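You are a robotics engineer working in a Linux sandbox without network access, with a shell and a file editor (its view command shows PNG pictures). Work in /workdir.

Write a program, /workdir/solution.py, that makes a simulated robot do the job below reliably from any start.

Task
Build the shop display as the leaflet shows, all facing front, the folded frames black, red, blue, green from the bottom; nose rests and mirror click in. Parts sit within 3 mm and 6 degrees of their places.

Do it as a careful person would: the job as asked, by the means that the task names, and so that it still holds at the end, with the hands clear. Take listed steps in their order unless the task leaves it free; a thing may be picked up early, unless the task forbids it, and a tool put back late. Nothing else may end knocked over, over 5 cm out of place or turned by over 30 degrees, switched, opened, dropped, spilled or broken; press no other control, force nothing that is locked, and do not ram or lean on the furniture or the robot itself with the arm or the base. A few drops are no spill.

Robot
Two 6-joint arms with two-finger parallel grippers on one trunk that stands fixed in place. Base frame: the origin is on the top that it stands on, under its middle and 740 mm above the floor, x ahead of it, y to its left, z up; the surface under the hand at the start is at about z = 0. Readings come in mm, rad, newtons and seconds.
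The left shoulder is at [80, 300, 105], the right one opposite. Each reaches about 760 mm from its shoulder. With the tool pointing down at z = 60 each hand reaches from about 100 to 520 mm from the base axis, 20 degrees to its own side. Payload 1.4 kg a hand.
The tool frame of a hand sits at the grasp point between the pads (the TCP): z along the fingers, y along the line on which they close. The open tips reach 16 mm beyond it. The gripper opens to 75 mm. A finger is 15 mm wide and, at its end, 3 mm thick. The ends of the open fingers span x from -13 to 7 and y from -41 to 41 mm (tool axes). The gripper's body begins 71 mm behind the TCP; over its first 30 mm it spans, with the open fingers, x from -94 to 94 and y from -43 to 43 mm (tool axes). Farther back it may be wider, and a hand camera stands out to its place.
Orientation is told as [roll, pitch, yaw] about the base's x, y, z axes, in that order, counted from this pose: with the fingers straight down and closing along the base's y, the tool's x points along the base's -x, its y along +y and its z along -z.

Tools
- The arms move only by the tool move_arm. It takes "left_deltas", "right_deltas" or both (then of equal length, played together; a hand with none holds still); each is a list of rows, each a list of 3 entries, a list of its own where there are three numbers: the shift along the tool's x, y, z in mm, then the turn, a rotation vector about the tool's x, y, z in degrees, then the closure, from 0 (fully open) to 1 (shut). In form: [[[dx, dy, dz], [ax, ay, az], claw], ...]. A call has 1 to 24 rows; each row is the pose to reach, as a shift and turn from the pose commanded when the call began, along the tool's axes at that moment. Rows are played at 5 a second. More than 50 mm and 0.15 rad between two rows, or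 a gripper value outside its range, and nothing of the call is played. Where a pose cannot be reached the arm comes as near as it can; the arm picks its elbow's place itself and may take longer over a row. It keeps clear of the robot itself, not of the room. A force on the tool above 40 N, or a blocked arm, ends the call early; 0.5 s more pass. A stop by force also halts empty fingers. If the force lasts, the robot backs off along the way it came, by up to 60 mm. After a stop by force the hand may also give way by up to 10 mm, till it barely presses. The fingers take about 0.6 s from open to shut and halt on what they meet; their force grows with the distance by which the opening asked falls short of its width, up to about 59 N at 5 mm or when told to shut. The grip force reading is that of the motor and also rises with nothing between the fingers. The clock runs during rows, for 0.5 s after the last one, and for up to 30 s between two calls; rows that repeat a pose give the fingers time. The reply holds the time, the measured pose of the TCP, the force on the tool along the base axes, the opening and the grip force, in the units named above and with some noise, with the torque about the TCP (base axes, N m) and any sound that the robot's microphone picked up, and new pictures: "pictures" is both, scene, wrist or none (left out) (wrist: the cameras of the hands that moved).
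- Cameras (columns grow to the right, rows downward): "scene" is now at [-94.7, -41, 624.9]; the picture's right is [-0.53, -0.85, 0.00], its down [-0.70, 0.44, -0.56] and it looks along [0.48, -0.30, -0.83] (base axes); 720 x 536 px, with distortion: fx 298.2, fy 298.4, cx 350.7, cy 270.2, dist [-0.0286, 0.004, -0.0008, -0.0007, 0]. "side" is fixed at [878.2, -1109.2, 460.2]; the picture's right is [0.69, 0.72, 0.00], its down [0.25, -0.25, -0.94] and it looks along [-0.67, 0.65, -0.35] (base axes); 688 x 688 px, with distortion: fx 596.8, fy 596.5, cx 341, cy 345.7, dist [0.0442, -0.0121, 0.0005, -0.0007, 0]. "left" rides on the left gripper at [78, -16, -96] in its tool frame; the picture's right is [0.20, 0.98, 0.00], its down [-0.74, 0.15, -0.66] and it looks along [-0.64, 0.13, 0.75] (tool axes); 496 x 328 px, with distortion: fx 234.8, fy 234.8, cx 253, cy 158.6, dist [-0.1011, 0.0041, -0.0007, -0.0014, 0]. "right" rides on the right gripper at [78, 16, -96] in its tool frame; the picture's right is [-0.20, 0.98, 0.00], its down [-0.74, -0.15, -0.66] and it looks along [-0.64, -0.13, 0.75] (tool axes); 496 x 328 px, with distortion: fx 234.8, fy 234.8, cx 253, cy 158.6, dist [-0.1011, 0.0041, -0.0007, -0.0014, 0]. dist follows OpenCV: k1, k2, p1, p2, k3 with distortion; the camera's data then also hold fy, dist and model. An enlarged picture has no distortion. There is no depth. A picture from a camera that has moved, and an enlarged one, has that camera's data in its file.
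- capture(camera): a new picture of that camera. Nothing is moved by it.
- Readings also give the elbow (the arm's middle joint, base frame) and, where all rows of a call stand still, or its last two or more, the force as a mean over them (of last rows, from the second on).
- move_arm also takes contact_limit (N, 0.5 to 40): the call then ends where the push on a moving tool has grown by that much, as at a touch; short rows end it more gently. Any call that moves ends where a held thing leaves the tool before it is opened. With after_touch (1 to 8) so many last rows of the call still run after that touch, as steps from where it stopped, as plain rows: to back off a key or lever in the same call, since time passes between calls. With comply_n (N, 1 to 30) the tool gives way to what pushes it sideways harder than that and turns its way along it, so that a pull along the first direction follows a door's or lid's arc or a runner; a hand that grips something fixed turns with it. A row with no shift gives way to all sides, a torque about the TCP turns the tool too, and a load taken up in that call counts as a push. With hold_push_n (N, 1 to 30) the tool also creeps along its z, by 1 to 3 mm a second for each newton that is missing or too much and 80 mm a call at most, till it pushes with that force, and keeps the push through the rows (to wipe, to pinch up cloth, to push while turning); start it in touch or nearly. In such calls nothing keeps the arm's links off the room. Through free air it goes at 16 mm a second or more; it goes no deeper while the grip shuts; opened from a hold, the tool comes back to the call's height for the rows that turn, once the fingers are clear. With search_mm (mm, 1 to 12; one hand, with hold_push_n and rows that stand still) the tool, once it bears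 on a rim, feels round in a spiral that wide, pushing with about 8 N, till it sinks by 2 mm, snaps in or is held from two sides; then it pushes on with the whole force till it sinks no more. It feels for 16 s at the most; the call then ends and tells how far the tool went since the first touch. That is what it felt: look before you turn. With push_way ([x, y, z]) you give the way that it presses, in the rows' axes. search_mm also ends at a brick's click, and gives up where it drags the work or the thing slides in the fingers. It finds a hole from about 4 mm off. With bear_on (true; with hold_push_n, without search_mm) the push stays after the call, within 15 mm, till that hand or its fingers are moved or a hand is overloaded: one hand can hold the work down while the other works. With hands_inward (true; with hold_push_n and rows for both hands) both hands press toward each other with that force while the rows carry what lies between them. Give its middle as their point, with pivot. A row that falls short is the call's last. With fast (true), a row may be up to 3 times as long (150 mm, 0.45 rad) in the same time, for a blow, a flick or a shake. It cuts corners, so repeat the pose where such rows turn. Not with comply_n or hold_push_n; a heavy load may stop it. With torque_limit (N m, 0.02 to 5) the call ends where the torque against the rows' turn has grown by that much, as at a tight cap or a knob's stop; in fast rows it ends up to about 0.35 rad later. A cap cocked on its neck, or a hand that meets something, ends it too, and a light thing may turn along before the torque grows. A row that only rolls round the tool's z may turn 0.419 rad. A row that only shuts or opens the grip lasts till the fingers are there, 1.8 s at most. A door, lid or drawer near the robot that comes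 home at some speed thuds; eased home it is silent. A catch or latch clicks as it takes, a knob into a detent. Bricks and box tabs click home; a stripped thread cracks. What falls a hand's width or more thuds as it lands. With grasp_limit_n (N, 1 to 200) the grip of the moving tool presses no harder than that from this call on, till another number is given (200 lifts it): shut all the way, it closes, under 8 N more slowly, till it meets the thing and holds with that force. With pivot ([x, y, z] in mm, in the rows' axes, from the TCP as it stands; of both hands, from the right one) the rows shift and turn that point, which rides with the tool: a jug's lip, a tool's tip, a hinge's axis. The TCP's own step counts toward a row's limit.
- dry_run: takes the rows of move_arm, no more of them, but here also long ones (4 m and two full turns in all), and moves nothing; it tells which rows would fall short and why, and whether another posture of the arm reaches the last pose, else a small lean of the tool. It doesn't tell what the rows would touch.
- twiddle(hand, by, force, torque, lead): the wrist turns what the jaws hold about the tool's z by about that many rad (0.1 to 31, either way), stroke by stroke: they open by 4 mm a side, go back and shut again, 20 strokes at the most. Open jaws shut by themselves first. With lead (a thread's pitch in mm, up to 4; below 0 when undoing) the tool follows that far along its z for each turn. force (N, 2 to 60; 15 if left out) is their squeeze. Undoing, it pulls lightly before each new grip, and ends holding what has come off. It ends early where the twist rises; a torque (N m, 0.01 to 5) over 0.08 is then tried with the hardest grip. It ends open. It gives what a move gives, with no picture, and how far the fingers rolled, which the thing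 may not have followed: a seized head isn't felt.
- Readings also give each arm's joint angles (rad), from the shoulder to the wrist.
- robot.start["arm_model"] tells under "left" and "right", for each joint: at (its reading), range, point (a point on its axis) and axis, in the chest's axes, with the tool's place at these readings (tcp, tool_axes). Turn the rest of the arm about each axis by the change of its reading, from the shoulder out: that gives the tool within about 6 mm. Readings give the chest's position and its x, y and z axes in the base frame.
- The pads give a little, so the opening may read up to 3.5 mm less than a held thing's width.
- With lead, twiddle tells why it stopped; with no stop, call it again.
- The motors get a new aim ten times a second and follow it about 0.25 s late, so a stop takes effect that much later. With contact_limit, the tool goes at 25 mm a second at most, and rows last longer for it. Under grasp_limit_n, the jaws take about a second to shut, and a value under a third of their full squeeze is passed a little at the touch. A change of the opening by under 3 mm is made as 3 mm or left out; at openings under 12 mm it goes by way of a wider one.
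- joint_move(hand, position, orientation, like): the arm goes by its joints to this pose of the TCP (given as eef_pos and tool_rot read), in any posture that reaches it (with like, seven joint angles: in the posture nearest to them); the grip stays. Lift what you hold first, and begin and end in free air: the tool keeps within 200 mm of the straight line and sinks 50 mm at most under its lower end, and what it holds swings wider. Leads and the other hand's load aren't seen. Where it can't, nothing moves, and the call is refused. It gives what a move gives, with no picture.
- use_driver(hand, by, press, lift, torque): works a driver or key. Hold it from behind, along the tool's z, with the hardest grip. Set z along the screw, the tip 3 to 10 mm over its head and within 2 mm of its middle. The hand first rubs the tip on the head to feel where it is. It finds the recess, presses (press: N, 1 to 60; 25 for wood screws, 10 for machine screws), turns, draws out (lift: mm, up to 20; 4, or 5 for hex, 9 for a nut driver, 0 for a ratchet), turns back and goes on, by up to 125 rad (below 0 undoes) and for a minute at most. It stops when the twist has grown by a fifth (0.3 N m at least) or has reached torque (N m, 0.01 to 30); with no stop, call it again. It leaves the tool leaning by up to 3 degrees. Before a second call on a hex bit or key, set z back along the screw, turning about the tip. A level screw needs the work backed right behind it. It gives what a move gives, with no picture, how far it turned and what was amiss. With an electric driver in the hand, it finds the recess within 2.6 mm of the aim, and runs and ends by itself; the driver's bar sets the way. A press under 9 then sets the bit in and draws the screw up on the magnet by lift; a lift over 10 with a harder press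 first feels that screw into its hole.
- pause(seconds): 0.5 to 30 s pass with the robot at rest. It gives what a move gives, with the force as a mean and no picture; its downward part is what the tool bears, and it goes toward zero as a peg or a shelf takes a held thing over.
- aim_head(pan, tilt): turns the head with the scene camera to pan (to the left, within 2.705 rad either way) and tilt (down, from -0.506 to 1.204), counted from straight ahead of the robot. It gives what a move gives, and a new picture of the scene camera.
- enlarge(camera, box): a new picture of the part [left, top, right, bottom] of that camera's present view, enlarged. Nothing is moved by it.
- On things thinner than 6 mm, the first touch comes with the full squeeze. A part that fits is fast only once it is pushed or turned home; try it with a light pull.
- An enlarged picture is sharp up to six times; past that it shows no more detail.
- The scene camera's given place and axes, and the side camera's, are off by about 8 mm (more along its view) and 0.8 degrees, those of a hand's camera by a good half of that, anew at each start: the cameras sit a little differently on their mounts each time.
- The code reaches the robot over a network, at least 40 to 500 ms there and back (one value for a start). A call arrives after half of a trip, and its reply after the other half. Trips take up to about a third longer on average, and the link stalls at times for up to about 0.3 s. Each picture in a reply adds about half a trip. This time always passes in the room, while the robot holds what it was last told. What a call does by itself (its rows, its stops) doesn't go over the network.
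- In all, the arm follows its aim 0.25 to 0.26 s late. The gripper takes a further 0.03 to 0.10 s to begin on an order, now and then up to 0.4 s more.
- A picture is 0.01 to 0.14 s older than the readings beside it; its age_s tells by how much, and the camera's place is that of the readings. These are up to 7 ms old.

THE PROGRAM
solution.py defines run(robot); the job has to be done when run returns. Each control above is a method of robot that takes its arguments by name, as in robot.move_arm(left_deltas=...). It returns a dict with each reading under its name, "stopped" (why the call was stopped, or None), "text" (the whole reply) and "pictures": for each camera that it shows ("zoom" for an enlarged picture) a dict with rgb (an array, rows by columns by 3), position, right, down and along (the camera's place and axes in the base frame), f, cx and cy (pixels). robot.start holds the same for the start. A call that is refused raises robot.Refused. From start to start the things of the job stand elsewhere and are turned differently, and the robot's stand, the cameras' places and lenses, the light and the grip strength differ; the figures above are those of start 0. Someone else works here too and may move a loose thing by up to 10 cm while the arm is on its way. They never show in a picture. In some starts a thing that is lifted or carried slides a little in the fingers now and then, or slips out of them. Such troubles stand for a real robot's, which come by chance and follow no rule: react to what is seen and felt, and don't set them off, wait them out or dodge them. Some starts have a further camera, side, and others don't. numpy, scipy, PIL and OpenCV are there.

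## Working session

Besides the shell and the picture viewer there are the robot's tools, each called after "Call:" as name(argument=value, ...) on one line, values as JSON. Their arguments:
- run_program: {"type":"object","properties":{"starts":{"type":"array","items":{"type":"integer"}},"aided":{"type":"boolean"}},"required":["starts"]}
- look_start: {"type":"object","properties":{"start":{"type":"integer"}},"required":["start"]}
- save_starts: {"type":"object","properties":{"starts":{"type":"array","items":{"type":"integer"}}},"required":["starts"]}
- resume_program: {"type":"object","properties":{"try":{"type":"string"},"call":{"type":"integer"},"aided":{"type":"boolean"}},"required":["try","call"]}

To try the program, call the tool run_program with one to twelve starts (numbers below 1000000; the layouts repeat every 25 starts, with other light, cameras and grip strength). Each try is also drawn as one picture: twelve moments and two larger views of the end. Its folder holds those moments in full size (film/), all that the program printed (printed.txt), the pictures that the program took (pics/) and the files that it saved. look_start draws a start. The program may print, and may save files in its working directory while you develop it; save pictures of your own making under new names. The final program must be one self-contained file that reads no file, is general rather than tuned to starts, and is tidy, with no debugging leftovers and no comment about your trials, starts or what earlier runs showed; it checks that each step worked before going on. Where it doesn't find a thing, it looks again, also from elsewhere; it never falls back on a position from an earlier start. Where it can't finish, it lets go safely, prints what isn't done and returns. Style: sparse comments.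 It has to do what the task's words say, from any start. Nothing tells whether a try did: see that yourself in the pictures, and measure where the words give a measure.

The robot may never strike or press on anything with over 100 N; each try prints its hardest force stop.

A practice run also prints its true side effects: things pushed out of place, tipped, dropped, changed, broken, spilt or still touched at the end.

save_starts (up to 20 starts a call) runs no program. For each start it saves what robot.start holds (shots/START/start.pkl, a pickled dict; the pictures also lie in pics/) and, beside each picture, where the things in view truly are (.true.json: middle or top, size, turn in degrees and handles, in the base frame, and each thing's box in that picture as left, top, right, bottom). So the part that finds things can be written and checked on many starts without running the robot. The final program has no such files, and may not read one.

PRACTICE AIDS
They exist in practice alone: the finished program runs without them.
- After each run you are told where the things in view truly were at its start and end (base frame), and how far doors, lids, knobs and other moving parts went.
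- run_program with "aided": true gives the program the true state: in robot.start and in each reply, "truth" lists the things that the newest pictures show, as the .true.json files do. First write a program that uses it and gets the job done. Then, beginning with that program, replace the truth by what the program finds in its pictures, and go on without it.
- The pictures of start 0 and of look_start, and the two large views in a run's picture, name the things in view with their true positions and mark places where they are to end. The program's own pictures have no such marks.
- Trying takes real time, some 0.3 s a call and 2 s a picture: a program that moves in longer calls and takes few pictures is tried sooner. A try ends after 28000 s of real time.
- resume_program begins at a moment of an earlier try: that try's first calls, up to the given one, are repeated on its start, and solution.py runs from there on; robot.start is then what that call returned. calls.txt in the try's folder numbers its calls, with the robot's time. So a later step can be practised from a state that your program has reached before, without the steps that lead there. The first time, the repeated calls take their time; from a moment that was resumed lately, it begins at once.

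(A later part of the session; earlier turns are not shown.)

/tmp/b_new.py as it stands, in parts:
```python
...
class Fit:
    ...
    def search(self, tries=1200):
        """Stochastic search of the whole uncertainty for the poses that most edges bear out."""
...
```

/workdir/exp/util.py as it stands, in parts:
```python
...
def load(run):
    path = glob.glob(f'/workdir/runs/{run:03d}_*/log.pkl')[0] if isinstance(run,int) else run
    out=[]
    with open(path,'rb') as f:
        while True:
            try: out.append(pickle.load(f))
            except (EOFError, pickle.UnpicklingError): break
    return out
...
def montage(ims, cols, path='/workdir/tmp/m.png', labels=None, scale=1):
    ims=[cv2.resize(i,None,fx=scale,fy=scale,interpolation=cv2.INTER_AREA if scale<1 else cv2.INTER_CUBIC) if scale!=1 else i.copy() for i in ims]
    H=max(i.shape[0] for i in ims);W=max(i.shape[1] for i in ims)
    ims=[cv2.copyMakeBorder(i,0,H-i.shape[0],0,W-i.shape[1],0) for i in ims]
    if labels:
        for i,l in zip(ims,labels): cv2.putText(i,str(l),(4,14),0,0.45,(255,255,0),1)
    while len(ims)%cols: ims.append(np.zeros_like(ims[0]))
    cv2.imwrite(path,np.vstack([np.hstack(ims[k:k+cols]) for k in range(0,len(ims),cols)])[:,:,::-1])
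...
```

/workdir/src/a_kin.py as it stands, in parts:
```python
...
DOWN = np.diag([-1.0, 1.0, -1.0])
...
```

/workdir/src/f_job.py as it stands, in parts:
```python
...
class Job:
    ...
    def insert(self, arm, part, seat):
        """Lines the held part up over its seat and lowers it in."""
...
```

```bash
cd /workdir/exp && cat > /tmp/t.py <<'E'
import sys; sys.path.insert(0,'/workdir/exp')
from util import *
L=load(11)
for e in L:
    if e['n'] in (367,368,369) and 'text' in e['r']: print(e['n'],e['r']['text'][:900]); print([k for k in e['r']])
import re
print([(e['n'],l) for e in L if 'text' in e['r'] for l in e['r']['text'].split('\n') if re.search('sound|click|heard|micro',l)])
for e in L:
    if e['r'].get('truth') and e['n'] in (262,326,354,377,479,498):
        print(e['n'],[(t.get('name'),t.get('middle'),t.get('size'),t.get('turn')) for t in e['r']['truth'] if 'rest' in str(t.get('name'))])
for e in L:
    if e['name']=='aims' and 240<e['n']<253:
        k=e['kw']; print(e['n'],k['by'],'last aim-goal',(k['aims'][-1]-k['goal'])*1e3 if k['goal'] is not None else None,'q-goal',(k['q']-k['goal'])*1e3 if k['goal'] is not None else None,'sag',k['sag']*1e3)
E
python /tmp/t.py
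```

```text
367 clock: 673.0
left_eef_pos: [315.0, 405.8, 203.6]
left_tool_rot: [-0.003, -0.246, 0.398]
left_wrist_force: [0.9, -0.2, -0.3]
left_mean force: [0.0, -0.02, -0.02]
left_wrist_torque: [0.01, -0.01, 0.01]
left_opening: 75.0
left_gripper_force: 0.1
left_joint angles: [-0.396, 0.002, 0.0, 1.494, 1.4, 1.567, 0.002]
left_elbow: [79.0, 308.0, 368.9]
right_eef_pos: [361.6, -341.0, 95.0]
right_tool_rot: [0.019, -0.148, 1.527]
right_wrist_force: [0.9, -0.3, 19.6]
right_mean force: [0.4, -0.9, 19.5]
right_wrist_torque: [0.08, 0.0, 0.02]
right_opening: 10.1
right_gripper_force: 59.1
right_joint angles: [-0.072, 0.141, 0.0, 1.775, 1.248, 1.424, -1.602]
right_elbow: [116.9, -304.3, 366.0]
right joints allow a turn about the tool's z of: [3.84, -0.349]
chest position: [-0.0, 0.0, 104.9]
chest axes: [[1.0, 0.0, 0.0002], [0.0, 1.0, -0.0002], [-0.0002, 0.0002, 1.0]]
head pan, tilt: [-0.56, 0.974]
heard: snap
['stopped', 'text', 'clock', 'left_eef_pos', 'left_tool_rot', 'left_wrist_force', 'left_mean force', 'left_wrist_torque', 'left_opening', 'left_gripper_force', 'left_joint angles', 'left_elbow', 'right_eef_pos', 'right_tool_rot', 'right_wrist_force', 'right_mean force', 'right_wrist_torque', 'right_opening', 'right_gripper_force', 'right_joint angles', 'right_elbow', "right joints allow a turn about the tool's z of", 'chest position', 'chest axes', 'head pan, tilt', 'heard', 'truth', 'pictures']
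368 clock: 674.5
left_eef_pos: [315.0, 405.8, 203.6]
left_tool_rot: [-0.003, -0.246, 0.398]
left_wrist_force: [0.0, 0.2, 0.9]
left_mean force: [0.06, 0.09, 0.27]
left_wrist_torque: [0.0, 0.01, 0.0]
left_opening: 75.0
left_gripper_force: 0.1
left_joint angles: [-0.396, 0.002, 0.0, 1.494, 1.4, 1.567, 0.002]
left_elbow: [79.0, 308.0, 368.9]
right_eef_pos: [359.9, -340.9, 92.0]
right_tool_rot: [0.03, -0.148, 1.526]
right_wrist_force: [-0.6, -0.7, 22.9]
right_mean force: [-0.22, -0.33, 22.73]
right_wrist_torque: [0.02, -0.06, 0.06]
right_opening: 10.1
right_gripper_force: 59.7
right_joint angles: [-0.072, 0.147, 0.0, 1.78, 1.248, 1.424, -1.602]
right_elbow: [119.1, -304.1, 365.9]
right joints allow a turn about the tool's z of: [3.84, -0.349]
chest position: [-0.0, 0.0, 104.9]
chest axes: [[1.0, 0.0, 0.0003], [0.0, 1.0, -0.0003], [-0.0003, 0.0003, 1.0]]
head pan, tilt: [-0.56, 0.974]
['stopped', 'text', 'clock', 'left_eef_pos', 'left_tool_rot', 'left_wrist_force', 'left_mean force', 'left_wrist_torque', 'left_opening', 'left_gripper_force', 'left_joint angles', 'left_elbow', 'right_eef_pos', 'right_tool_rot', 'right_wrist_force', 'right_mean force', 'right_wrist_torque', 'right_opening', 'right_gripper_force', 'right_joint angles', 'right_elbow', "right joints allow a turn about the tool's z of", 'chest position', 'chest axes', 'head pan, tilt', 'truth', 'pictures']
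369 clock: 676.1
left_eef_pos: [315.0, 405.8, 203.6]
left_tool_rot: [-0.003, -0.246, 0.398]
left_wrist_force: [-0.1, 0.4, 0.1]
left_mean force: [-0.2, -0.21, -0.09]
left_wrist_torque: [0.0, 0.01, 0.03]
left_opening: 75.0
left_gripper_force: 0.1
left_joint angles: [-0.396, 0.002, 0.0, 1.494, 1.4, 1.567, 0.002]
left_elbow: [79.0, 308.0, 368.9]
right_eef_pos: [359.8, -341.2, 90.0]
right_tool_rot: [0.037, -0.149, 1.522]
right_wrist_force: [-0.7, 0.1, 27.1]
right_mean force: [-0.1, -0.45, 26.55]
right_wrist_torque: [0.01, -0.04, 0.02]
right_opening: 10.1
right_gripper_force: 59.9
right_joint angles: [-0.073, 0.154, 0.0, 1.782, 1.248, 1.422, -1.602]
right_elbow: [119.9, -304.1, 366.1]
right joints allow a turn about the tool's z of: [3.84, -0.349]
chest position: [-0.0, 0.0, 104.9]
chest axes: [[1.0, 0.0, 0.0003], [0.0, 1.0, -0.0003], [-0.0003, 0.0003, 1.0]]
head pan, tilt: [-0.56, 0.974]
['stopped', 'text', 'clock', 'left_eef_pos', 'left_tool_rot', 'left_wrist_force', 'left_mean force', 'left_wrist_torque', 'left_opening', 'left_gripper_force', 'left_joint angles', 'left_elbow', 'right_eef_pos', 'right_tool_rot', 'right_wrist_force', 'right_mean force', 'right_wrist_torque', 'right_opening', 'right_gripper_force', 'right_joint angles', 'right_elbow', "right joints allow a turn about the tool's z of", 'chest position', 'chest axes', 'head pan, tilt', 'truth', 'pictures']
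[(367, 'heard: snap')]
262 [('nose rest', None, [21.0, 11.0, 24.0], None), ('nose rest', None, [21.0, 11.0, 24.0], None), ('nose rest', None, [21.0, 11.0, 24.0], None)]
326 [('nose rest', None, [21.0, 11.0, 24.0], None), ('nose rest', None, [21.0, 11.0, 24.0], None), ('nose rest', None, [21.0, 11.0, 24.0], None)]
354 [('nose rest', None, [21.0, 11.0, 24.0], None), ('nose rest', None, [21.0, 11.0, 24.0], None), ('nose rest', None, [21.0, 11.0, 24.0], None)]
377 [('nose rest', None, [21.0, 11.0, 24.0], None), ('nose rest', None, [21.0, 11.0, 24.0], None), ('nose rest', None, [21.0, 11.0, 24.0], None)]
479 [('nose rest', None, [21.0, 11.0, 24.0], None), ('nose rest', None, [21.0, 11.0, 24.0], None), ('nose rest', None, [21.0, 11.0, 24.0], None)]
498 [('nose rest', None, [21.0, 11.0, 24.0], None), ('nose rest', None, [21.0, 11.0, 24.0], None), ('nose rest', None, [21.0, 11.0, 24.0], None)]
241 approach last aim-goal [  9.08  24.79  13.84 -14.21  11.37  12.17] q-goal [ 5.07 -4.52 12.59 -2.09  5.52  8.03] sag [ 1.08  4.79 -3.16 -0.21  0.37  1.17]
242 approach last aim-goal [  5.03  28.41   7.44 -12.54   6.95   5.77] q-goal [ 3.22 -4.24 11.02 -8.15  3.94  1.05] sag [ 1.08  4.79 -3.16 -0.21  0.37  1.17]
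246 slide last aim-goal None q-goal None sag [ 1.08  4.79 -3.16 -0.21  0.37  1.17]
247 approach last aim-goal [ 2.45 31.8   1.04 -6.14  3.8   4.93] q-goal [ -0.59  12.62 -11.94  15.74  -4.03  -2.77] sag [ 1.08  4.79 -3.16 -0.21  0.37  1.17]
248 approach last aim-goal [  2.92  25.4    7.44 -12.54   7.02   7.14] q-goal [ 0.13 10.88  4.    0.48 -1.2   0.17] sag [ 1.08  4.79 -3.16 -0.21  0.37  1.17]
249 approach last aim-goal [  2.82  19.     4.24 -12.93   7.98   7.01] q-goal [  0.03  11.07 -11.72   5.58   2.41  -0.69] sag [ 1.08  4.79 -3.16 -0.21  0.37  1.17]
250 approach last aim-goal [  2.8   12.6   10.64 -17.39   6.05   7.56] q-goal [-0.62  9.92  4.21  7.74  0.61 -3.16] sag [ 1.08  4.79 -3.16 -0.21  0.37  1.17]
251 approach last aim-goal [  3.3    6.2    7.28 -23.59   5.57  10.09] q-goal [ -0.17   9.74   5.96 -19.33  -2.89   3.36] sag [ 1.08  4.79 -3.16 -0.21  0.37  1.17]
252 grip last aim-goal None q-goal None sag [ 1.08  4.79 -3.16 -0.21  0.37  1.17]
```

```bash
cd /workdir && sed -n 460,473p runs/011_start0/calls.txt; cat > /tmp/t.py <<'E'
import sys; sys.path.insert(0,'/workdir/exp')
from util import *
L=load(11)
for e in L:
    if e['r'].get('truth') and e['n'] in (463,464,465,466,467,468,469,470,471,472,473,474,475,479,363,364,365,366,367,368,369,370,371,312,319,320,326):
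        print(e['n'],e['name'],[{k:v for k,v in t.items() if k not in ('name','size','box')} for t in e['r']['truth'] if 'rest' in str(t.get('name'))][:3])
E
python /tmp/t.py | cut -c1-400
```

```text
460 812.4 s move_arm
461 812.6 s enlarge
462 813.0 s capture
463 813.3 s enlarge
464 818.1 s move_arm
465 819.5 s move_arm
466 821.0 s move_arm
467 822.6 s move_arm
468 824.1 s move_arm
469 825.7 s move_arm
470 827.2 s move_arm
471 828.8 s move_arm
472 830.4 s move_arm
473 831.9 s move_arm
312 move_arm [{'centre': [205.0, 95.0, 20.0], 'yaw': 90.0, 'tilt': 0, 'foot_top_z': [9.0, 32.0]}, {'centre': [270.0, 95.0, 20.0], 'yaw': 90.0, 'tilt': 0, 'foot_top_z': [9.0, 32.0]}, {'centre': [335.0, 95.0, 20.0], 'yaw': 90.0, 'tilt': 0, 'foot_top_z': [9.0, 32.0]}]
319 move_arm [{'centre': [205.0, 95.0, 20.0], 'yaw': 90.0, 'tilt': 0, 'foot_top_z': [9.0, 32.0]}, {'centre': [270.0, 95.0, 20.0], 'yaw': 90.0, 'tilt': 0, 'foot_top_z': [9.0, 32.0]}, {'centre': [335.0, 95.0, 20.0], 'yaw': 90.0, 'tilt': 0, 'foot_top_z': [9.0, 32.0]}]
320 move_arm [{'centre': [205.0, 95.0, 20.0], 'yaw': 90.0, 'tilt': 0, 'foot_top_z': [9.0, 32.0]}, {'centre': [270.0, 95.0, 20.0], 'yaw': 90.0, 'tilt': 0, 'foot_top_z': [9.0, 32.0]}, {'centre': [335.0, 95.0, 20.0], 'yaw': 90.0, 'tilt': 0, 'foot_top_z': [9.0, 32.0]}]
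326 enlarge [{'centre': [205.0, 95.0, 20.0], 'yaw': 90.0, 'tilt': 0, 'foot_top_z': [9.0, 32.0]}, {'centre': [270.0, 95.0, 20.0], 'yaw': 90.0, 'tilt': 0, 'foot_top_z': [9.0, 32.0]}, {'centre': [335.0, 95.0, 20.0], 'yaw': 90.0, 'tilt': 0, 'foot_top_z': [9.0, 32.0]}]
363 move_arm [{'centre': [205.0, 95.0, 20.0], 'yaw': 90.0, 'tilt': 0, 'foot_top_z': [9.0, 32.0]}, {'centre': [363.0, -339.0, 80.0], 'yaw': 89.0, 'tilt': 0, 'foot_top_z': [68.0, 91.0]}, {'centre': [335.0, 95.0, 20.0], 'yaw': 90.0, 'tilt': 0, 'foot_top_z': [9.0, 32.0]}]
364 move_arm [{'centre': [205.0, 95.0, 20.0], 'yaw': 90.0, 'tilt': 0, 'foot_top_z': [9.0, 32.0]}, {'centre': [364.0, -339.0, 79.0], 'yaw': 89.0, 'tilt': 0, 'foot_top_z': [68.0, 91.0]}, {'centre': [335.0, 95.0, 20.0], 'yaw': 90.0, 'tilt': 0, 'foot_top_z': [9.0, 32.0]}]
365 move_arm [{'centre': [205.0, 95.0, 20.0], 'yaw': 90.0, 'tilt': 0, 'foot_top_z': [9.0, 32.0]}, {'centre': [364.0, -339.0, 79.0], 'yaw': 89.0, 'tilt': 0, 'foot_top_z': [68.0, 91.0]}, {'centre': [335.0, 95.0, 20.0], 'yaw': 90.0, 'tilt': 0, 'foot_top_z': [9.0, 32.0]}]
366 move_arm [{'centre': [205.0, 95.0, 20.0], 'yaw': 90.0, 'tilt': 0, 'foot_top_z': [9.0, 32.0]}, {'centre': [364.0, -339.0, 79.0], 'yaw': 89.0, 'tilt': 0, 'foot_top_z': [68.0, 91.0]}, {'centre': [335.0, 95.0, 20.0], 'yaw': 90.0, 'tilt': 0, 'foot_top_z': [9.0, 32.0]}]
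367 move_arm [{'centre': [205.0, 95.0, 20.0], 'yaw': 90.0, 'tilt': 0, 'foot_top_z': [9.0, 32.0]}, {'centre': [363.0, -339.0, 78.0], 'yaw': 89.0, 'tilt': 0, 'foot_top_z': [67.0, 90.0]}, {'centre': [335.0, 95.0, 20.0], 'yaw': 90.0, 'tilt': 0, 'foot_top_z': [9.0, 32.0]}]
368 move_arm [{'centre': [205.0, 95.0, 20.0], 'yaw': 90.0, 'tilt': 0, 'foot_top_z': [9.0, 32.0]}, {'centre': [363.0, -339.0, 78.0], 'yaw': 89.0, 'tilt': 0, 'foot_top_z': [67.0, 90.0]}, {'centre': [335.0, 95.0, 20.0], 'yaw': 90.0, 'tilt': 0, 'foot_top_z': [9.0, 32.0]}]
369 move_arm [{'centre': [205.0, 95.0, 20.0], 'yaw': 90.0, 'tilt': 0, 'foot_top_z': [9.0, 32.0]}, {'centre': [363.0, -339.0, 78.0], 'yaw': 89.0, 'tilt': 0, 'foot_top_z': [66.0, 90.0]}, {'centre': [335.0, 95.0, 20.0], 'yaw': 90.0, 'tilt': 0, 'foot_top_z': [9.0, 32.0]}]
370 move_arm [{'centre': [205.0, 95.0, 20.0], 'yaw': 90.0, 'tilt': 0, 'foot_top_z': [9.0, 32.0]}, {'centre': [363.0, -339.0, 78.0], 'yaw': 89.0, 'tilt': 0, 'foot_top_z': [66.0, 90.0]}, {'centre': [335.0, 95.0, 20.0], 'yaw': 90.0, 'tilt': 0, 'foot_top_z': [9.0, 32.0]}]
371 move_arm [{'centre': [205.0, 95.0, 20.0], 'yaw': 90.0, 'tilt': 0, 'foot_top_z': [9.0, 32.0]}, {'centre': [363.0, -339.0, 78.0], 'yaw': 89.0, 'tilt': 0, 'foot_top_z': [67.0, 90.0]}, {'centre': [335.0, 95.0, 20.0], 'yaw': 90.0, 'tilt': 0, 'foot_top_z': [9.0, 32.0]}]
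463 enlarge [{'centre': [306.0, -339.0, 117.0], 'yaw': 90.0, 'tilt': 6, 'foot_top_z': [104.0, 129.0]}, {'centre': [363.0, -340.0, 78.0], 'yaw': 89.0, 'tilt': 0, 'foot_top_z': [67.0, 90.0]}, {'centre': [335.0, 95.0, 20.0], 'yaw': 90.0, 'tilt': 0, 'foot_top_z': [9.0, 32.0]}]
464 move_arm [{'centre': [306.0, -341.0, 111.0], 'yaw': 90.0, 'tilt': 10, 'foot_top_z': [98.0, 125.0]}, {'centre': [363.0, -340.0, 78.0], 'yaw': 89.0, 'tilt': 0, 'foot_top_z': [67.0, 90.0]}, {'centre': [335.0, 95.0, 20.0], 'yaw': 90.0, 'tilt': 0, 'foot_top_z': [9.0, 32.0]}]
465 move_arm [{'centre': [306.0, -341.0, 111.0], 'yaw': 90.0, 'tilt': 10, 'foot_top_z': [98.0, 125.0]}, {'centre': [363.0, -340.0, 78.0], 'yaw': 89.0, 'tilt': 0, 'foot_top_z': [67.0, 90.0]}, {'centre': [335.0, 95.0, 20.0], 'yaw': 90.0, 'tilt': 0, 'foot_top_z': [9.0, 32.0]}]
466 move_arm [{'centre': [306.0, -341.0, 111.0], 'yaw': 90.0, 'tilt': 10, 'foot_top_z': [97.0, 124.0]}, {'centre': [363.0, -340.0, 78.0], 'yaw': 89.0, 'tilt': 0, 'foot_top_z': [67.0, 90.0]}, {'centre': [335.0, 95.0, 20.0], 'yaw': 90.0, 'tilt': 0, 'foot_top_z': [9.0, 32.0]}]
467 move_arm [{'centre': [306.0, -341.0, 110.0], 'yaw': 90.0, 'tilt': 10, 'foot_top_z': [97.0, 123.0]}, {'centre': [363.0, -340.0, 78.0], 'yaw': 89.0, 'tilt': 0, 'foot_top_z': [67.0, 90.0]}, {'centre': [335.0, 95.0, 20.0], 'yaw': 90.0, 'tilt': 0, 'foot_top_z': [9.0, 32.0]}]
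468 move_arm [{'centre': [306.0, -341.0, 110.0], 'yaw': 90.0, 'tilt': 10, 'foot_top_z': [97.0, 123.0]}, {'centre': [363.0, -340.0, 78.0], 'yaw': 89.0, 'tilt': 0, 'foot_top_z': [67.0, 90.0]}, {'centre': [335.0, 95.0, 20.0], 'yaw': 90.0, 'tilt': 0, 'foot_top_z': [9.0, 32.0]}]
469 move_arm [{'centre': [306.0, -341.0, 110.0], 'yaw': 90.0, 'tilt': 10, 'foot_top_z': [97.0, 123.0]}, {'centre': [363.0, -340.0, 78.0], 'yaw': 89.0, 'tilt': 0, 'foot_top_z': [67.0, 90.0]}, {'centre': [335.0, 95.0, 20.0], 'yaw': 90.0, 'tilt': 0, 'foot_top_z': [9.0, 32.0]}]
470 move_arm [{'centre': [306.0, -341.0, 110.0], 'yaw': 90.0, 'tilt': 9, 'foot_top_z': [97.0, 123.0]}, {'centre': [363.0, -340.0, 78.0], 'yaw': 89.0, 'tilt': 0, 'foot_top_z': [67.0, 90.0]}, {'centre': [335.0, 95.0, 20.0], 'yaw': 90.0, 'tilt': 0, 'foot_top_z': [9.0, 32.0]}]
471 move_arm [{'centre': [306.0, -341.0, 110.0], 'yaw': 90.0, 'tilt': 9, 'foot_top_z': [96.0, 123.0]}, {'centre': [363.0, -340.0, 78.0], 'yaw': 89.0, 'tilt': 0, 'foot_top_z': [67.0, 90.0]}, {'centre': [335.0, 95.0, 20.0], 'yaw': 90.0, 'tilt': 0, 'foot_top_z': [9.0, 32.0]}]
472 move_arm [{'centre': [306.0, -341.0, 110.0], 'yaw': 90.0, 'tilt': 9, 'foot_top_z': [96.0, 123.0]}, {'centre': [363.0, -340.0, 78.0], 'yaw': 89.0, 'tilt': 0, 'foot_top_z': [67.0, 90.0]}, {'centre': [335.0, 95.0, 20.0], 'yaw': 90.0, 'tilt': 0, 'foot_top_z': [9.0, 32.0]}]
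473 move_arm [{'centre': [306.0, -341.0, 110.0], 'yaw': 90.0, 'tilt': 9, 'foot_top_z': [97.0, 123.0]}, {'centre': [363.0, -340.0, 78.0], 'yaw': 89.0, 'tilt': 0, 'foot_top_z': [67.0, 90.0]}, {'centre': [335.0, 95.0, 20.0], 'yaw': 90.0, 'tilt': 0, 'foot_top_z': [9.0, 32.0]}]
474 move_arm [{'centre': [306.0, -340.0, 110.0], 'yaw': 90.0, 'tilt': 1, 'foot_top_z': [98.0, 122.0]}, {'centre': [363.0, -340.0, 78.0], 'yaw': 89.0, 'tilt': 0, 'foot_top_z': [67.0, 90.0]}, {'centre': [335.0, 95.0, 20.0], 'yaw': 90.0, 'tilt': 0, 'foot_top_z': [9.0, 32.0]}]
475 move_arm [{'centre': [306.0, -340.0, 110.0], 'yaw': 90.0, 'tilt': 0, 'foot_top_z': [98.0, 121.0]}, {'centre': [363.0, -340.0, 78.0], 'yaw': 89.0, 'tilt': 0, 'foot_top_z': [67.0, 90.0]}, {'centre': [335.0, 95.0, 20.0], 'yaw': 90.0, 'tilt': 0, 'foot_top_z': [9.0, 32.0]}]
479 enlarge [{'centre': [306.0, -340.0, 110.0], 'yaw': 90.0, 'tilt': 0, 'foot_top_z': [98.0, 121.0]}, {'centre': [363.0, -340.0, 78.0], 'yaw': 89.0, 'tilt': 0, 'foot_top_z': [67.0, 90.0]}, {'centre': [335.0, 95.0, 20.0], 'yaw': 90.0, 'tilt': 0, 'foot_top_z': [9.0, 32.0]}]
```

```bash
cd /workdir && cat > /tmp/t.py <<'E'
import sys; sys.path.insert(0,'/workdir/exp')
from util import *
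L=load(11)
last=None
for e in L:
    if e['r'].get('truth') and 386<e['n']<466 and e['name']=='move_arm':
        t=[t for t in e['r']['truth'] if 'rest' in str(t.get('name'))]
        r=e['r']
        print(e['n'],[(x['centre'],x['tilt']) for x in t if x['centre'][2]>100 and x['centre'][1]<0],r['right_eef_pos'],r['right_wrist_force'],r['right_opening'])
E
python /tmp/t.py | cut -c1-400
```

```text
387 [] [203.3, 98.8, 49.8] [2.3, 4.9, 1.6] 22.1
388 [] [203.0, 98.2, 43.9] [2.7, 5.7, 0.5] 22.1
389 [] [203.3, 97.7, 43.7] [-0.1, -2.1, -0.3] 10.1
390 [] [203.9, 98.9, 59.1] [-0.3, -2.4, -0.7] 10.1
394 [([361.0, -183.0, 144.0], 2)] [360.1, -184.1, 162.9] [1.3, 1.0, 0.8] 10.1
395 [([305.0, -339.0, 129.0], 1)] [304.5, -342.5, 147.4] [-0.3, -0.3, -0.9] 10.1
396 [([306.0, -339.0, 132.0], 1)] [304.8, -342.3, 150.1] [-0.1, -0.9, 0.4] 10.1
400 [([306.0, -339.0, 118.0], 1)] [305.5, -342.2, 136.7] [2.3, -1.2, 1.4] 10.1
401 [([306.0, -340.0, 115.0], 0)] [305.1, -343.1, 133.9] [2.1, -0.6, 1.6] 10.1
408 [([305.0, -339.0, 118.0], 1)] [304.3, -342.4, 136.2] [2.9, -0.4, 0.8] 10.1
412 [([305.0, -340.0, 114.0], 1)] [304.5, -343.5, 131.4] [0.2, 1.2, 8.4] 10.1
413 [([305.0, -340.0, 114.0], 1)] [304.1, -343.7, 131.7] [1.8, 1.5, 7.0] 10.1
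414 [([307.0, -339.0, 119.0], 2)] [306.8, -342.5, 137.4] [0.7, 0.0, 0.1] 10.1
421 [([305.0, -340.0, 116.0], 3)] [304.6, -343.4, 134.6] [1.9, -0.9, 0.5] 10.1
422 [([306.0, -340.0, 118.0], 3)] [305.2, -343.5, 136.5] [2.4, -0.4, -0.2] 10.1
423 [([306.0, -340.0, 118.0], 3)] [305.4, -343.8, 136.2] [3.0, -1.1, 1.6] 10.1
424 [([305.0, -340.0, 118.0], 3)] [304.1, -343.2, 136.5] [2.4, -0.9, 1.6] 10.1
428 [([304.0, -341.0, 114.0], 6)] [303.3, -346.0, 131.1] [-1.2, 1.0, 7.2] 10.1
429 [([304.0, -341.0, 114.0], 6)] [303.8, -344.7, 131.1] [-1.1, 0.9, 8.8] 10.1
430 [([307.0, -340.0, 120.0], 6)] [305.9, -345.0, 137.7] [0.2, -0.4, -0.5] 10.1
437 [([305.0, -340.0, 117.0], 5)] [304.5, -344.1, 134.6] [1.6, 0.5, 1.7] 10.1
444 [([304.0, -340.0, 114.0], 5)] [303.5, -345.1, 131.8] [1.3, 1.3, 4.3] 10.1
445 [([308.0, -339.0, 120.0], 6)] [306.7, -344.3, 137.4] [0.4, 1.0, -0.7] 10.1
452 [([305.0, -341.0, 117.0], 6)] [304.3, -345.0, 135.4] [2.6, -1.7, 1.4] 10.1
459 [([305.0, -339.0, 117.0], 6)] [304.2, -343.8, 134.6] [2.6, -1.0, 1.7] 10.1
460 [([306.0, -339.0, 117.0], 6)] [304.9, -343.7, 134.6] [2.2, -0.2, 1.2] 10.1
464 [([306.0, -341.0, 111.0], 10)] [305.0, -347.3, 128.3] [-0.3, 2.3, 1.7] 10.1
465 [([306.0, -341.0, 111.0], 10)] [305.0, -346.0, 128.2] [2.1, -0.7, 3.8] 10.1
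```

```bash
cd /workdir && cat > /tmp/t.py <<'E'
import sys; sys.path.insert(0,'/workdir/exp')
from util import *
np.set_printoptions(precision=1, suppress=True, linewidth=200,formatter={'float':lambda x:'%6.1f'%x})
L=load(11)
last=None
for e in L:
    if e['name']=='aims':
        k=e['kw']
        if last is not None and 255<e['n']<466 and k['by'] in('approach','slide','settle'):
            print(e['n'],'%-8s'%k['by'],'aim-sag-q',(k['aims'][-1]-k['sag']-k['q'])*1e3,'dq',(k['q']-last)*1e3,'q-goal',(k['q']-k['goal'])*1e3 if k['goal'] is not None else '')
        last=k['q']
E
python /tmp/t.py | cut -c1-400
```

```text
259 settle   aim-sag-q [  -3.6   -5.3   -1.5    1.4   -2.9   -1.2] dq [   3.6    5.3    1.5   -1.4    2.9    1.2] q-goal [   3.6    5.3    1.5   -1.4    2.9    1.2]
263 approach aim-sag-q [   6.3   14.2   21.1  -14.6   10.2    5.6] dq [  -4.0    5.2   17.9  -31.3   -4.4   -3.3] q-goal [   1.7    5.8   -4.1    0.6    0.8    5.4]
264 approach aim-sag-q [   5.5   10.3   19.3  -19.6   11.0    4.6] dq [  -0.5   -0.7    5.0    4.5   -1.4   -3.4] q-goal [   1.2    5.1    0.9    5.1   -0.6    2.1]
265 approach aim-sag-q [   8.3    9.0   18.8  -14.3   13.4    9.4] dq [  -3.8   -2.7   -0.2   -9.3   -1.9   -6.5] q-goal [  -2.6    2.3    0.7   -4.2   -2.5   -4.4]
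266 approach aim-sag-q [  10.0    7.6   16.6  -10.8   14.2   11.3] dq [   0.4   -0.5    1.6   -0.2    1.3    1.7] q-goal [  -2.2    1.8    2.3   -4.4   -1.3   -2.8]
267 approach aim-sag-q [   4.3    5.7   16.2  -10.5   10.4    7.3] dq [   7.5    0.5   -1.4    3.2    4.9    6.2] q-goal [   5.3    2.3    0.9   -1.2    3.6    3.4]
274 slide    aim-sag-q [  -6.6    9.9   25.6  -23.5  -14.8  -13.0] dq [  -4.6    0.5    6.7   -8.5   -0.4   -0.4] q-goal 
282 approach aim-sag-q [   8.6    7.1   13.4  -19.3   11.5   13.3] dq [  -3.6   -0.3    1.2    7.2    0.5   -3.0] q-goal [  -3.2   -0.9    3.0    8.6   -0.4   -5.3]
283 approach aim-sag-q [  11.2    8.0   16.2  -14.6   13.7   12.5] dq [  -0.0   -0.2   -5.2  -11.1   -1.9    5.0] q-goal [  -3.3   -1.1   -2.2   -2.5   -2.3   -0.3]
284 approach aim-sag-q [   6.1    8.5   17.2  -10.1   11.8    4.1] dq [   7.7    0.4    0.8   -2.4    3.9    8.6] q-goal [   4.4   -0.7   -1.4   -4.9    1.5    8.3]
285 approach aim-sag-q [   7.0    9.3   16.3  -11.3   11.3    4.5] dq [  -4.4   -0.1    2.1    5.1   -0.7   -6.8] q-goal [   0.0   -0.9    0.6    0.2    0.8    1.6]
292 approach aim-sag-q [   8.0   10.5   14.3  -12.9   11.1    4.7] dq [   1.2    0.5   -0.1    1.6    0.2   -1.5] q-goal [  -1.0   -1.5    2.1    1.6    0.3    0.1]
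293 approach aim-sag-q [   8.4   12.3   11.7   -9.7   11.8    5.5] dq [   0.4   -0.5    1.0   -4.4   -0.9   -0.9] q-goal [  -0.6   -2.0    3.1   -2.9   -0.6   -0.8]
300 approach aim-sag-q [   6.3   16.0   13.8   -8.5    7.6    7.1] dq [ -25.5   37.6  -64.4   75.8  -49.4  -48.7] q-goal [   2.0   -4.2   -1.5   -1.8    4.1   -1.7]
301 approach aim-sag-q [   8.2   18.5   16.8  -13.0   10.0    8.8] dq [  -3.5    1.0   -1.8    6.0   -5.7   -0.3] q-goal [  -1.5   -3.2   -3.3    4.2   -1.6   -2.0]
302 approach aim-sag-q [  10.1   19.6   17.5  -13.7   13.2   12.0] dq [  -0.7    1.5    1.9   -2.6   -1.9   -1.6] q-goal [  -2.3   -1.8   -1.4    1.5   -3.5   -3.6]
303 approach aim-sag-q [   6.2   20.6   13.2  -11.0    9.1    8.0] dq [   5.8    0.4    5.3   -3.9    6.8    6.9] q-goal [   3.5   -1.3    4.0   -2.4    3.4    3.3]
304 approach aim-sag-q [   8.0   15.3   21.7  -17.2   11.6   11.7] dq [  -4.7    6.3  -11.6    8.1   -5.2   -6.4] q-goal [  -1.1    5.0   -7.6    5.7   -1.8   -3.1]
311 slide    aim-sag-q [   6.7  -12.2   27.9  -24.0   13.6    8.7] dq [   0.9    0.1   20.2  -21.7    0.5    5.3] q-goal 
312 slide    aim-sag-q [   3.8    2.0   32.9  -30.1   13.1  -10.0] dq [  -0.6   -0.1    1.4   -1.5    0.1   -1.8] q-goal 
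329 settle   aim-sag-q [   2.1   -5.2    3.4   -3.5    0.5    1.6] dq [  -2.1    5.2   -3.4    3.5   -0.5   -1.6] q-goal [  -2.1    5.2   -3.4    3.5   -0.5   -1.6]
333 approach aim-sag-q [   5.0   25.2   12.7  -12.3    6.3    5.8] dq [   8.8    1.6   79.9  -89.8   14.6   17.4] q-goal [   3.0   -5.2    4.3   -1.7    4.7    5.2]
334 approach aim-sag-q [   4.8   21.8   21.0  -17.9    7.9    6.8] dq [  -2.2    7.7  -11.7    6.9   -5.4   -5.1] q-goal [   0.8    2.4   -7.4    5.2   -0.7    0.0]
338 slide    aim-sag-q [   6.9   17.4   27.0  -21.7   10.0    9.3] dq [   1.6   14.2   32.2  -44.6    0.1    0.5] q-goal 
339 approach aim-sag-q [   7.3   22.2   16.3  -16.1   10.6    9.0] dq [   0.6    0.5   21.1  -21.3    0.0    1.5] q-goal [  -2.4    0.1    3.2   -0.7   -2.8   -2.1]
340 approach aim-sag-q [   7.2   23.2    3.2   -5.7   12.8    9.3] dq [   2.0   -1.0   10.6   -9.9    0.0    1.4] q-goal [  -0.4   -0.9   13.7  -10.6   -2.8   -0.7]
341 approach aim-sag-q [   5.0   22.7   18.6  -15.6    8.0    7.6] dq [   2.5    1.3  -21.7   16.4    7.0    2.2] q-goal [   2.1    0.3   -8.0    5.7    4.3    1.5]
342 approach aim-sag-q [   3.4   22.6    3.3   -5.5    8.1    6.5] dq [  -0.0   -0.2   21.6  -14.7   -3.5   -0.1] q-goal [   2.1    0.1   13.7   -9.0    0.8    1.4]
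343 approach aim-sag-q [   2.5   22.0   16.0  -12.4   10.9    5.9] dq [  -0.8    0.4  -19.1   13.3   -3.4   -0.6] q-goal [   1.3    0.6   -5.4    4.3   -2.7    0.8]
351 settle   aim-sag-q [   0.3    1.9   -3.8    3.1    0.1    1.4] dq [  -0.3   -1.9    3.8   -3.1   -0.1   -1.4] q-goal [  -0.3   -1.9    3.8   -3.1   -0.1   -1.4]
355 approach aim-sag-q [   7.5   18.2   17.0  -14.8   10.4    6.6] dq [   2.7    7.8   31.6  -37.0   -0.1   -3.2] q-goal [   0.5    1.8   -0.0    0.8    0.6    4.4]
362 slide    aim-sag-q [   5.4   18.6   16.7  -15.3    5.3   -9.2] dq [   1.9    1.6   21.3  -23.7   -0.4   -3.9] q-goal 
363 slide    aim-sag-q [   0.6   17.6   22.8  -20.3    6.8    4.2] dq [  -4.2   -0.2    1.0   -2.8   -0.2    1.6] q-goal 
379 settle   aim-sag-q [  -1.3   -1.5  -10.1    2.9    1.5   -1.1] dq [   1.3    1.5   10.1   -2.9   -1.5    1.1] q-goal [   1.3    1.5   10.1   -2.9   -1.5    1.1]
383 approach aim-sag-q [   8.7  -23.5   19.7  -14.5   13.4   12.2] dq [  -2.8   -6.5   96.6  -85.3    5.3    2.1] q-goal [  -0.7    3.5   -2.7    0.5   -2.4   -1.2]
387 slide    aim-sag-q [   8.7  -25.6   29.9  -21.7   15.2   10.0] dq [   1.8   -1.0   43.2  -45.3    0.5    1.9] q-goal 
388 approach aim-sag-q [   7.4  -23.9   22.7  -18.0   10.4    9.4] dq [   2.0   -1.4   26.2  -23.1    5.0    2.6] q-goal [   1.2    1.1   -3.5    3.7    2.5    2.6]
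396 settle   aim-sag-q [   0.2    2.3    9.3   -6.4    1.7   -1.9] dq [  -0.2   -2.3   -9.3    6.4   -1.7    1.9] q-goal [  -0.2   -2.3   -9.3    6.4   -1.7    1.9]
400 approach aim-sag-q [   6.7  -11.0   19.9  -13.2   13.4   10.3] dq [  -0.7    1.7   52.2  -50.6   -1.4   -5.2] q-goal [   1.3   -9.0   -2.9   -0.8   -2.4    0.7]
401 approach aim-sag-q [   6.0  -16.7   20.9  -14.3   10.1    8.3] dq [  -0.3   12.1    1.2    1.8    5.2    1.5] q-goal [   1.0    3.1   -1.7    1.0    2.8    2.1]
408 approach aim-sag-q [   6.3  -18.0   25.0  -20.3   10.8   10.3] dq [  -4.2    3.2  -14.3   18.7  -11.8   -8.8] q-goal [  -0.1    1.9   -4.4    6.1   -0.1   -1.6]
412 slide    aim-sag-q [ -11.1   17.7   33.3  -29.7  -20.2  -14.9] dq [  -8.4    4.0   14.3  -14.8   -5.8   -7.5] q-goal 
413 slide    aim-sag-q [  -4.2    0.7   31.1  -28.2  -11.9   -6.1] dq [  -6.7  -14.3   10.2   -9.4   -8.3   -8.7] q-goal 
421 approach aim-sag-q [   5.4  -14.9   16.0  -10.8    8.2    7.6] dq [ -15.8   -3.7   11.1   -1.3  -18.4  -19.4] q-goal [   1.0   -2.7    8.2   -8.2    2.6    2.4]
422 approach aim-sag-q [   8.5  -16.8   22.0  -14.5   11.5   12.0] dq [  -3.9    4.0  -12.4   10.1   -5.3   -6.2] q-goal [  -3.0    1.3   -4.2    1.8   -2.8   -3.9]
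423 approach aim-sag-q [   9.9  -16.3   21.7  -11.3    9.9   10.5] dq [   1.0   -1.5    3.6   -4.7    3.8    4.6] q-goal [  -2.0   -0.2   -0.6   -2.9    1.0    0.7]
424 approach aim-sag-q [   8.9  -14.1   21.8  -14.0    9.1    9.7] dq [   2.6   -1.9    0.4    5.0   -0.0    0.2] q-goal [   0.6   -2.2   -0.2    2.1    1.0    1.0]
428 slide    aim-sag-q [  -6.2   13.8   27.2  -22.5  -17.2  -10.5] dq [ -49.7   -1.9   14.2  -10.4  -55.3  -47.7] q-goal 
429 slide    aim-sag-q [   2.6   20.6   36.0  -30.0  -16.8    0.3] dq [   5.5    1.3   -0.9   -0.3   -0.6    1.8] q-goal 
437 approach aim-sag-q [   8.0  -18.2   26.7  -19.1    9.1   11.6] dq [  19.2   -0.3   16.1   -7.8   23.7   11.3] q-goal [   1.0    3.6   -5.0    5.6    0.2   -1.7]
444 slide    aim-sag-q [  -7.2   -5.9   27.5  -23.1  -15.7  -12.5] dq [  -8.1  -13.4   22.1  -19.1   -6.5   -7.9] q-goal 
452 approach aim-sag-q [  10.3  -14.1   23.3  -15.1    9.7   13.0] dq [  -3.5  -12.8   20.3  -11.6   -0.1   -2.1] q-goal [  -2.0   -3.3    2.4   -2.9   -0.6   -1.7]
459 approach aim-sag-q [   8.2  -13.7   20.6  -15.2    8.3   12.4] dq [   5.8    3.2   -0.5    1.8    1.7    1.5] q-goal [   1.7   -1.1    3.2   -0.5    1.3    0.2]
460 approach aim-sag-q [   7.4  -15.9   20.6  -15.1    9.1   13.8] dq [  -0.6    3.0   -2.5    0.3   -1.8   -1.6] q-goal [   1.1    1.9    0.7   -0.1   -0.5   -1.3]
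464 slide    aim-sag-q [  -2.9  -10.6   20.7  -12.1  -12.7   -9.6] dq [ -62.3   -0.0   17.1  -14.5  -69.5  -59.2] q-goal 
465 slide    aim-sag-q [   7.2   -9.7   27.3  -18.1  -11.0    3.6] dq [   5.1   -0.7    1.5   -1.7   -0.1    5.1] q-goal 
```

```bash
cd /workdir && cat > exp/x1.py <<'E'

np.set_printoptions(precision=2, suppress=True, linewidth=200)
def run(robot):
    def tell(tag, r):
        t=[(x['centre'],x['tilt']) for x in r.get('truth',[]) if 'rest' in x['name'] and x['centre'][2]>100]
        print(tag, r.get('clock'), r.get('right_eef_pos'), r.get('right_wrist_force'), r.get('heard'), r.get('stopped'), t)
    r=robot.start
    tell('start', r)
    R=Rotation.from_euler('xyz', r['right_tool_rot']).as_matrix()@DOWN
    down=(R.T@[0,0,-1]).tolist()
    r=robot.move_arm(right_deltas=[[(R.T@[-0.8,0.8,0]).tolist(),[0,0,0],1]]*2); tell('off',r)
    r=robot.move_arm(right_deltas=[[[0,0,0],[0,0,0],1]]*3, hold_push_n=25, search_mm=3, push_way=down); tell('search',r)
    print([l for l in r['text'].split('\n') if not l.startswith(('left','right_','chest','head'))])
    r=robot.move_arm(right_deltas=[[[0,0,0],[0,0,0],1]]*3); tell('still',r)
    r=robot.move_arm(right_deltas=[[(R.T@[0,0,8*k]).tolist(),[0,0,0],1] for k in range(1,8)]); tell('up',r)
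    for k in range(3):
        r=robot.move_arm(right_deltas=[[[0,0,0],(R.T@[0,-5*j,0]).tolist(),1] for j in range(1,4)]); tell('tilt',r)
        p=np.array(r['right_eef_pos'])
        c=robot.capture(camera='scene')['pictures']['scene']
        d=p+Rotation.from_euler('xyz', r['right_tool_rot']).as_matrix()@DOWN@[0,0,22]-c['position']
        u,v=c['cx']+c['f']*(d@c['right'])/(d@c['along']),c['cy']+c['f']*(d@c['down'])/(d@c['along'])
        z=robot.enlarge(camera='scene',box=[int(u-40),int(v-30),int(u+40),int(v+30)])['pictures']['zoom']
        cv2.imwrite('peg%d.png'%k,z['rgb'][:,:,::-1])
        r=robot.move_arm(right_deltas=[[(R.T@[0,0,15*k]).tolist(),[0,0,0],1] for k in range(1,5)])
E
cat src/a_kin.py exp/x1.py > solution.py
```

```text
(no output)
```

Call:
resume_program(try="011_start0", call=408, aided=true)

```text
start 0: the program ran to its end; ended at 772 s after 16 calls; force stops 0; side effects: cd rest0 is still touched; picture: runs/012_start0/film.png
truly, at the start (base frame, mm): display plinth middle [316.0, -324.0, 10.0], turned 90.0 degrees; stepped side panel middle [283.0, -558.0, 91.0], turned 90.0 degrees; stepped side panel middle [283.0, -502.0, 91.0], turned 90.0 degrees; display shelf middle [400.0, -73.0, 6.0], turned 90.0 degrees; new square frame middle [275.0, -717.0, 21.0], turned 95.0 degrees; display shelf middle [336.0, -60.0, 6.0], turned 90.0 degrees; new oval frame middle [434.0, -629.0, 20.0], turned 92.0 degrees; display shelf middle [274.0, -72.0, 6.0], turned 89.0 degrees; new round frame middle [227.0, -694.0, 23.0], turned 79.0 degrees; display shelf middle [193.0, -58.0, 6.0], turned 88.0 degrees; new square frame middle [362.0, -717.0, 21.0], turned 94.0 degrees; header board middle [115.0, -65.0, 38.0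], turned 90.0 degrees; name plate middle [115.0, -685.0, 21.0], turned 90.0 degrees; nose rest middle [205.0, 95.0, 20.0], turned 90.0 degrees; nose rest middle [270.0, 95.0, 20.0], turned 90.0 degrees; nose rest middle [335.0, 95.0, 20.0], turned 90.0 degrees
truly, at the end (base frame, mm): display plinth middle [316.0, -324.0, 10.0], turned 90.0 degrees; stepped side panel middle [304.0, -422.0, 95.0], turned 90.0 degrees; stepped side panel middle [305.0, -256.0, 95.0], turned 90.0 degrees; display shelf middle [409.0, -340.0, 42.0], turned 90.0 degrees; new square frame middle [275.0, -717.0, 21.0], turned 95.0 degrees; display shelf middle [352.0, -340.0, 72.0], turned 90.0 degrees; new oval frame middle [434.0, -629.0, 20.0], turned 92.0 degrees; display shelf middle [294.0, -340.0, 102.0], turned 90.0 degrees; new round frame middle [227.0, -694.0, 23.0], turned 79.0 degrees; display shelf middle [236.0, -339.0, 132.0], turned 90.0 degrees; new square frame middle [362.0, -717.0, 21.0], turned 94.0 degrees; header board middle [115.0, -65.0, 38.0], turned 90.0 degrees; name plate middle [115.0, -685.0, 21.0], turned 90.0 degrees; nose rest middle [236.0, -334.0, 312.0], turned 91.0 degrees; nose rest middle [364.0, -340.0, 80.0], turned 90.0 degrees; nose rest middle [335.0, 95.0, 20.0], turned 90.0 degrees
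start 738.3 [304.5, -342.6, 136.0] [2.6, -0.9, 0.7] None None [([305.0, -340.0, 117.0], 1)]
off 739.5 [304.3, -341.9, 135.2] [2.1, -0.6, 2.0] None None [([305.0, -339.0, 116.0], 1)]
search 757.2 [302.7, -344.1, 132.3] [-2.6, 1.9, 12.3] None None [([303.0, -341.0, 114.0], 2)]
['clock: 757.2', "right joints allow a turn about the tool's z of: [3.84, -0.524]", 'the right tool went since the first touch: [0.1, -1.1, 0.1]']
still 758.5 [302.8, -344.7, 132.4] [-2.0, 1.1, 9.9] None None [([303.0, -342.0, 114.0], 2)]
up 760.7 [311.6, -342.0, 172.6] [-2.7, -0.1, -2.1] None None [([313.0, -338.0, 154.0], 2)]
tilt 762.0 [305.3, -341.7, 173.8] [1.2, 0.5, 1.1] None None [([310.0, -338.0, 156.0], 13)]
tilt 765.6 [288.1, -341.3, 230.1] [0.6, -0.1, 2.0] None None [([296.0, -338.0, 213.0], 28)]
tilt 769.3 [260.6, -340.4, 284.0] [-0.9, -1.2, 1.9] None None [([271.0, -337.0, 272.0], 45)]
```

```bash
cd /workdir/exp && python - <<'E'
from util import *
montage([(255*(cv2.imread(f'/workdir/runs/012_start0/peg{k}.png')[:,:,::-1]/255)**0.6).astype(np.uint8) for k in range(3)],3,scale=0.9)
E
```

```text
(no output)
```

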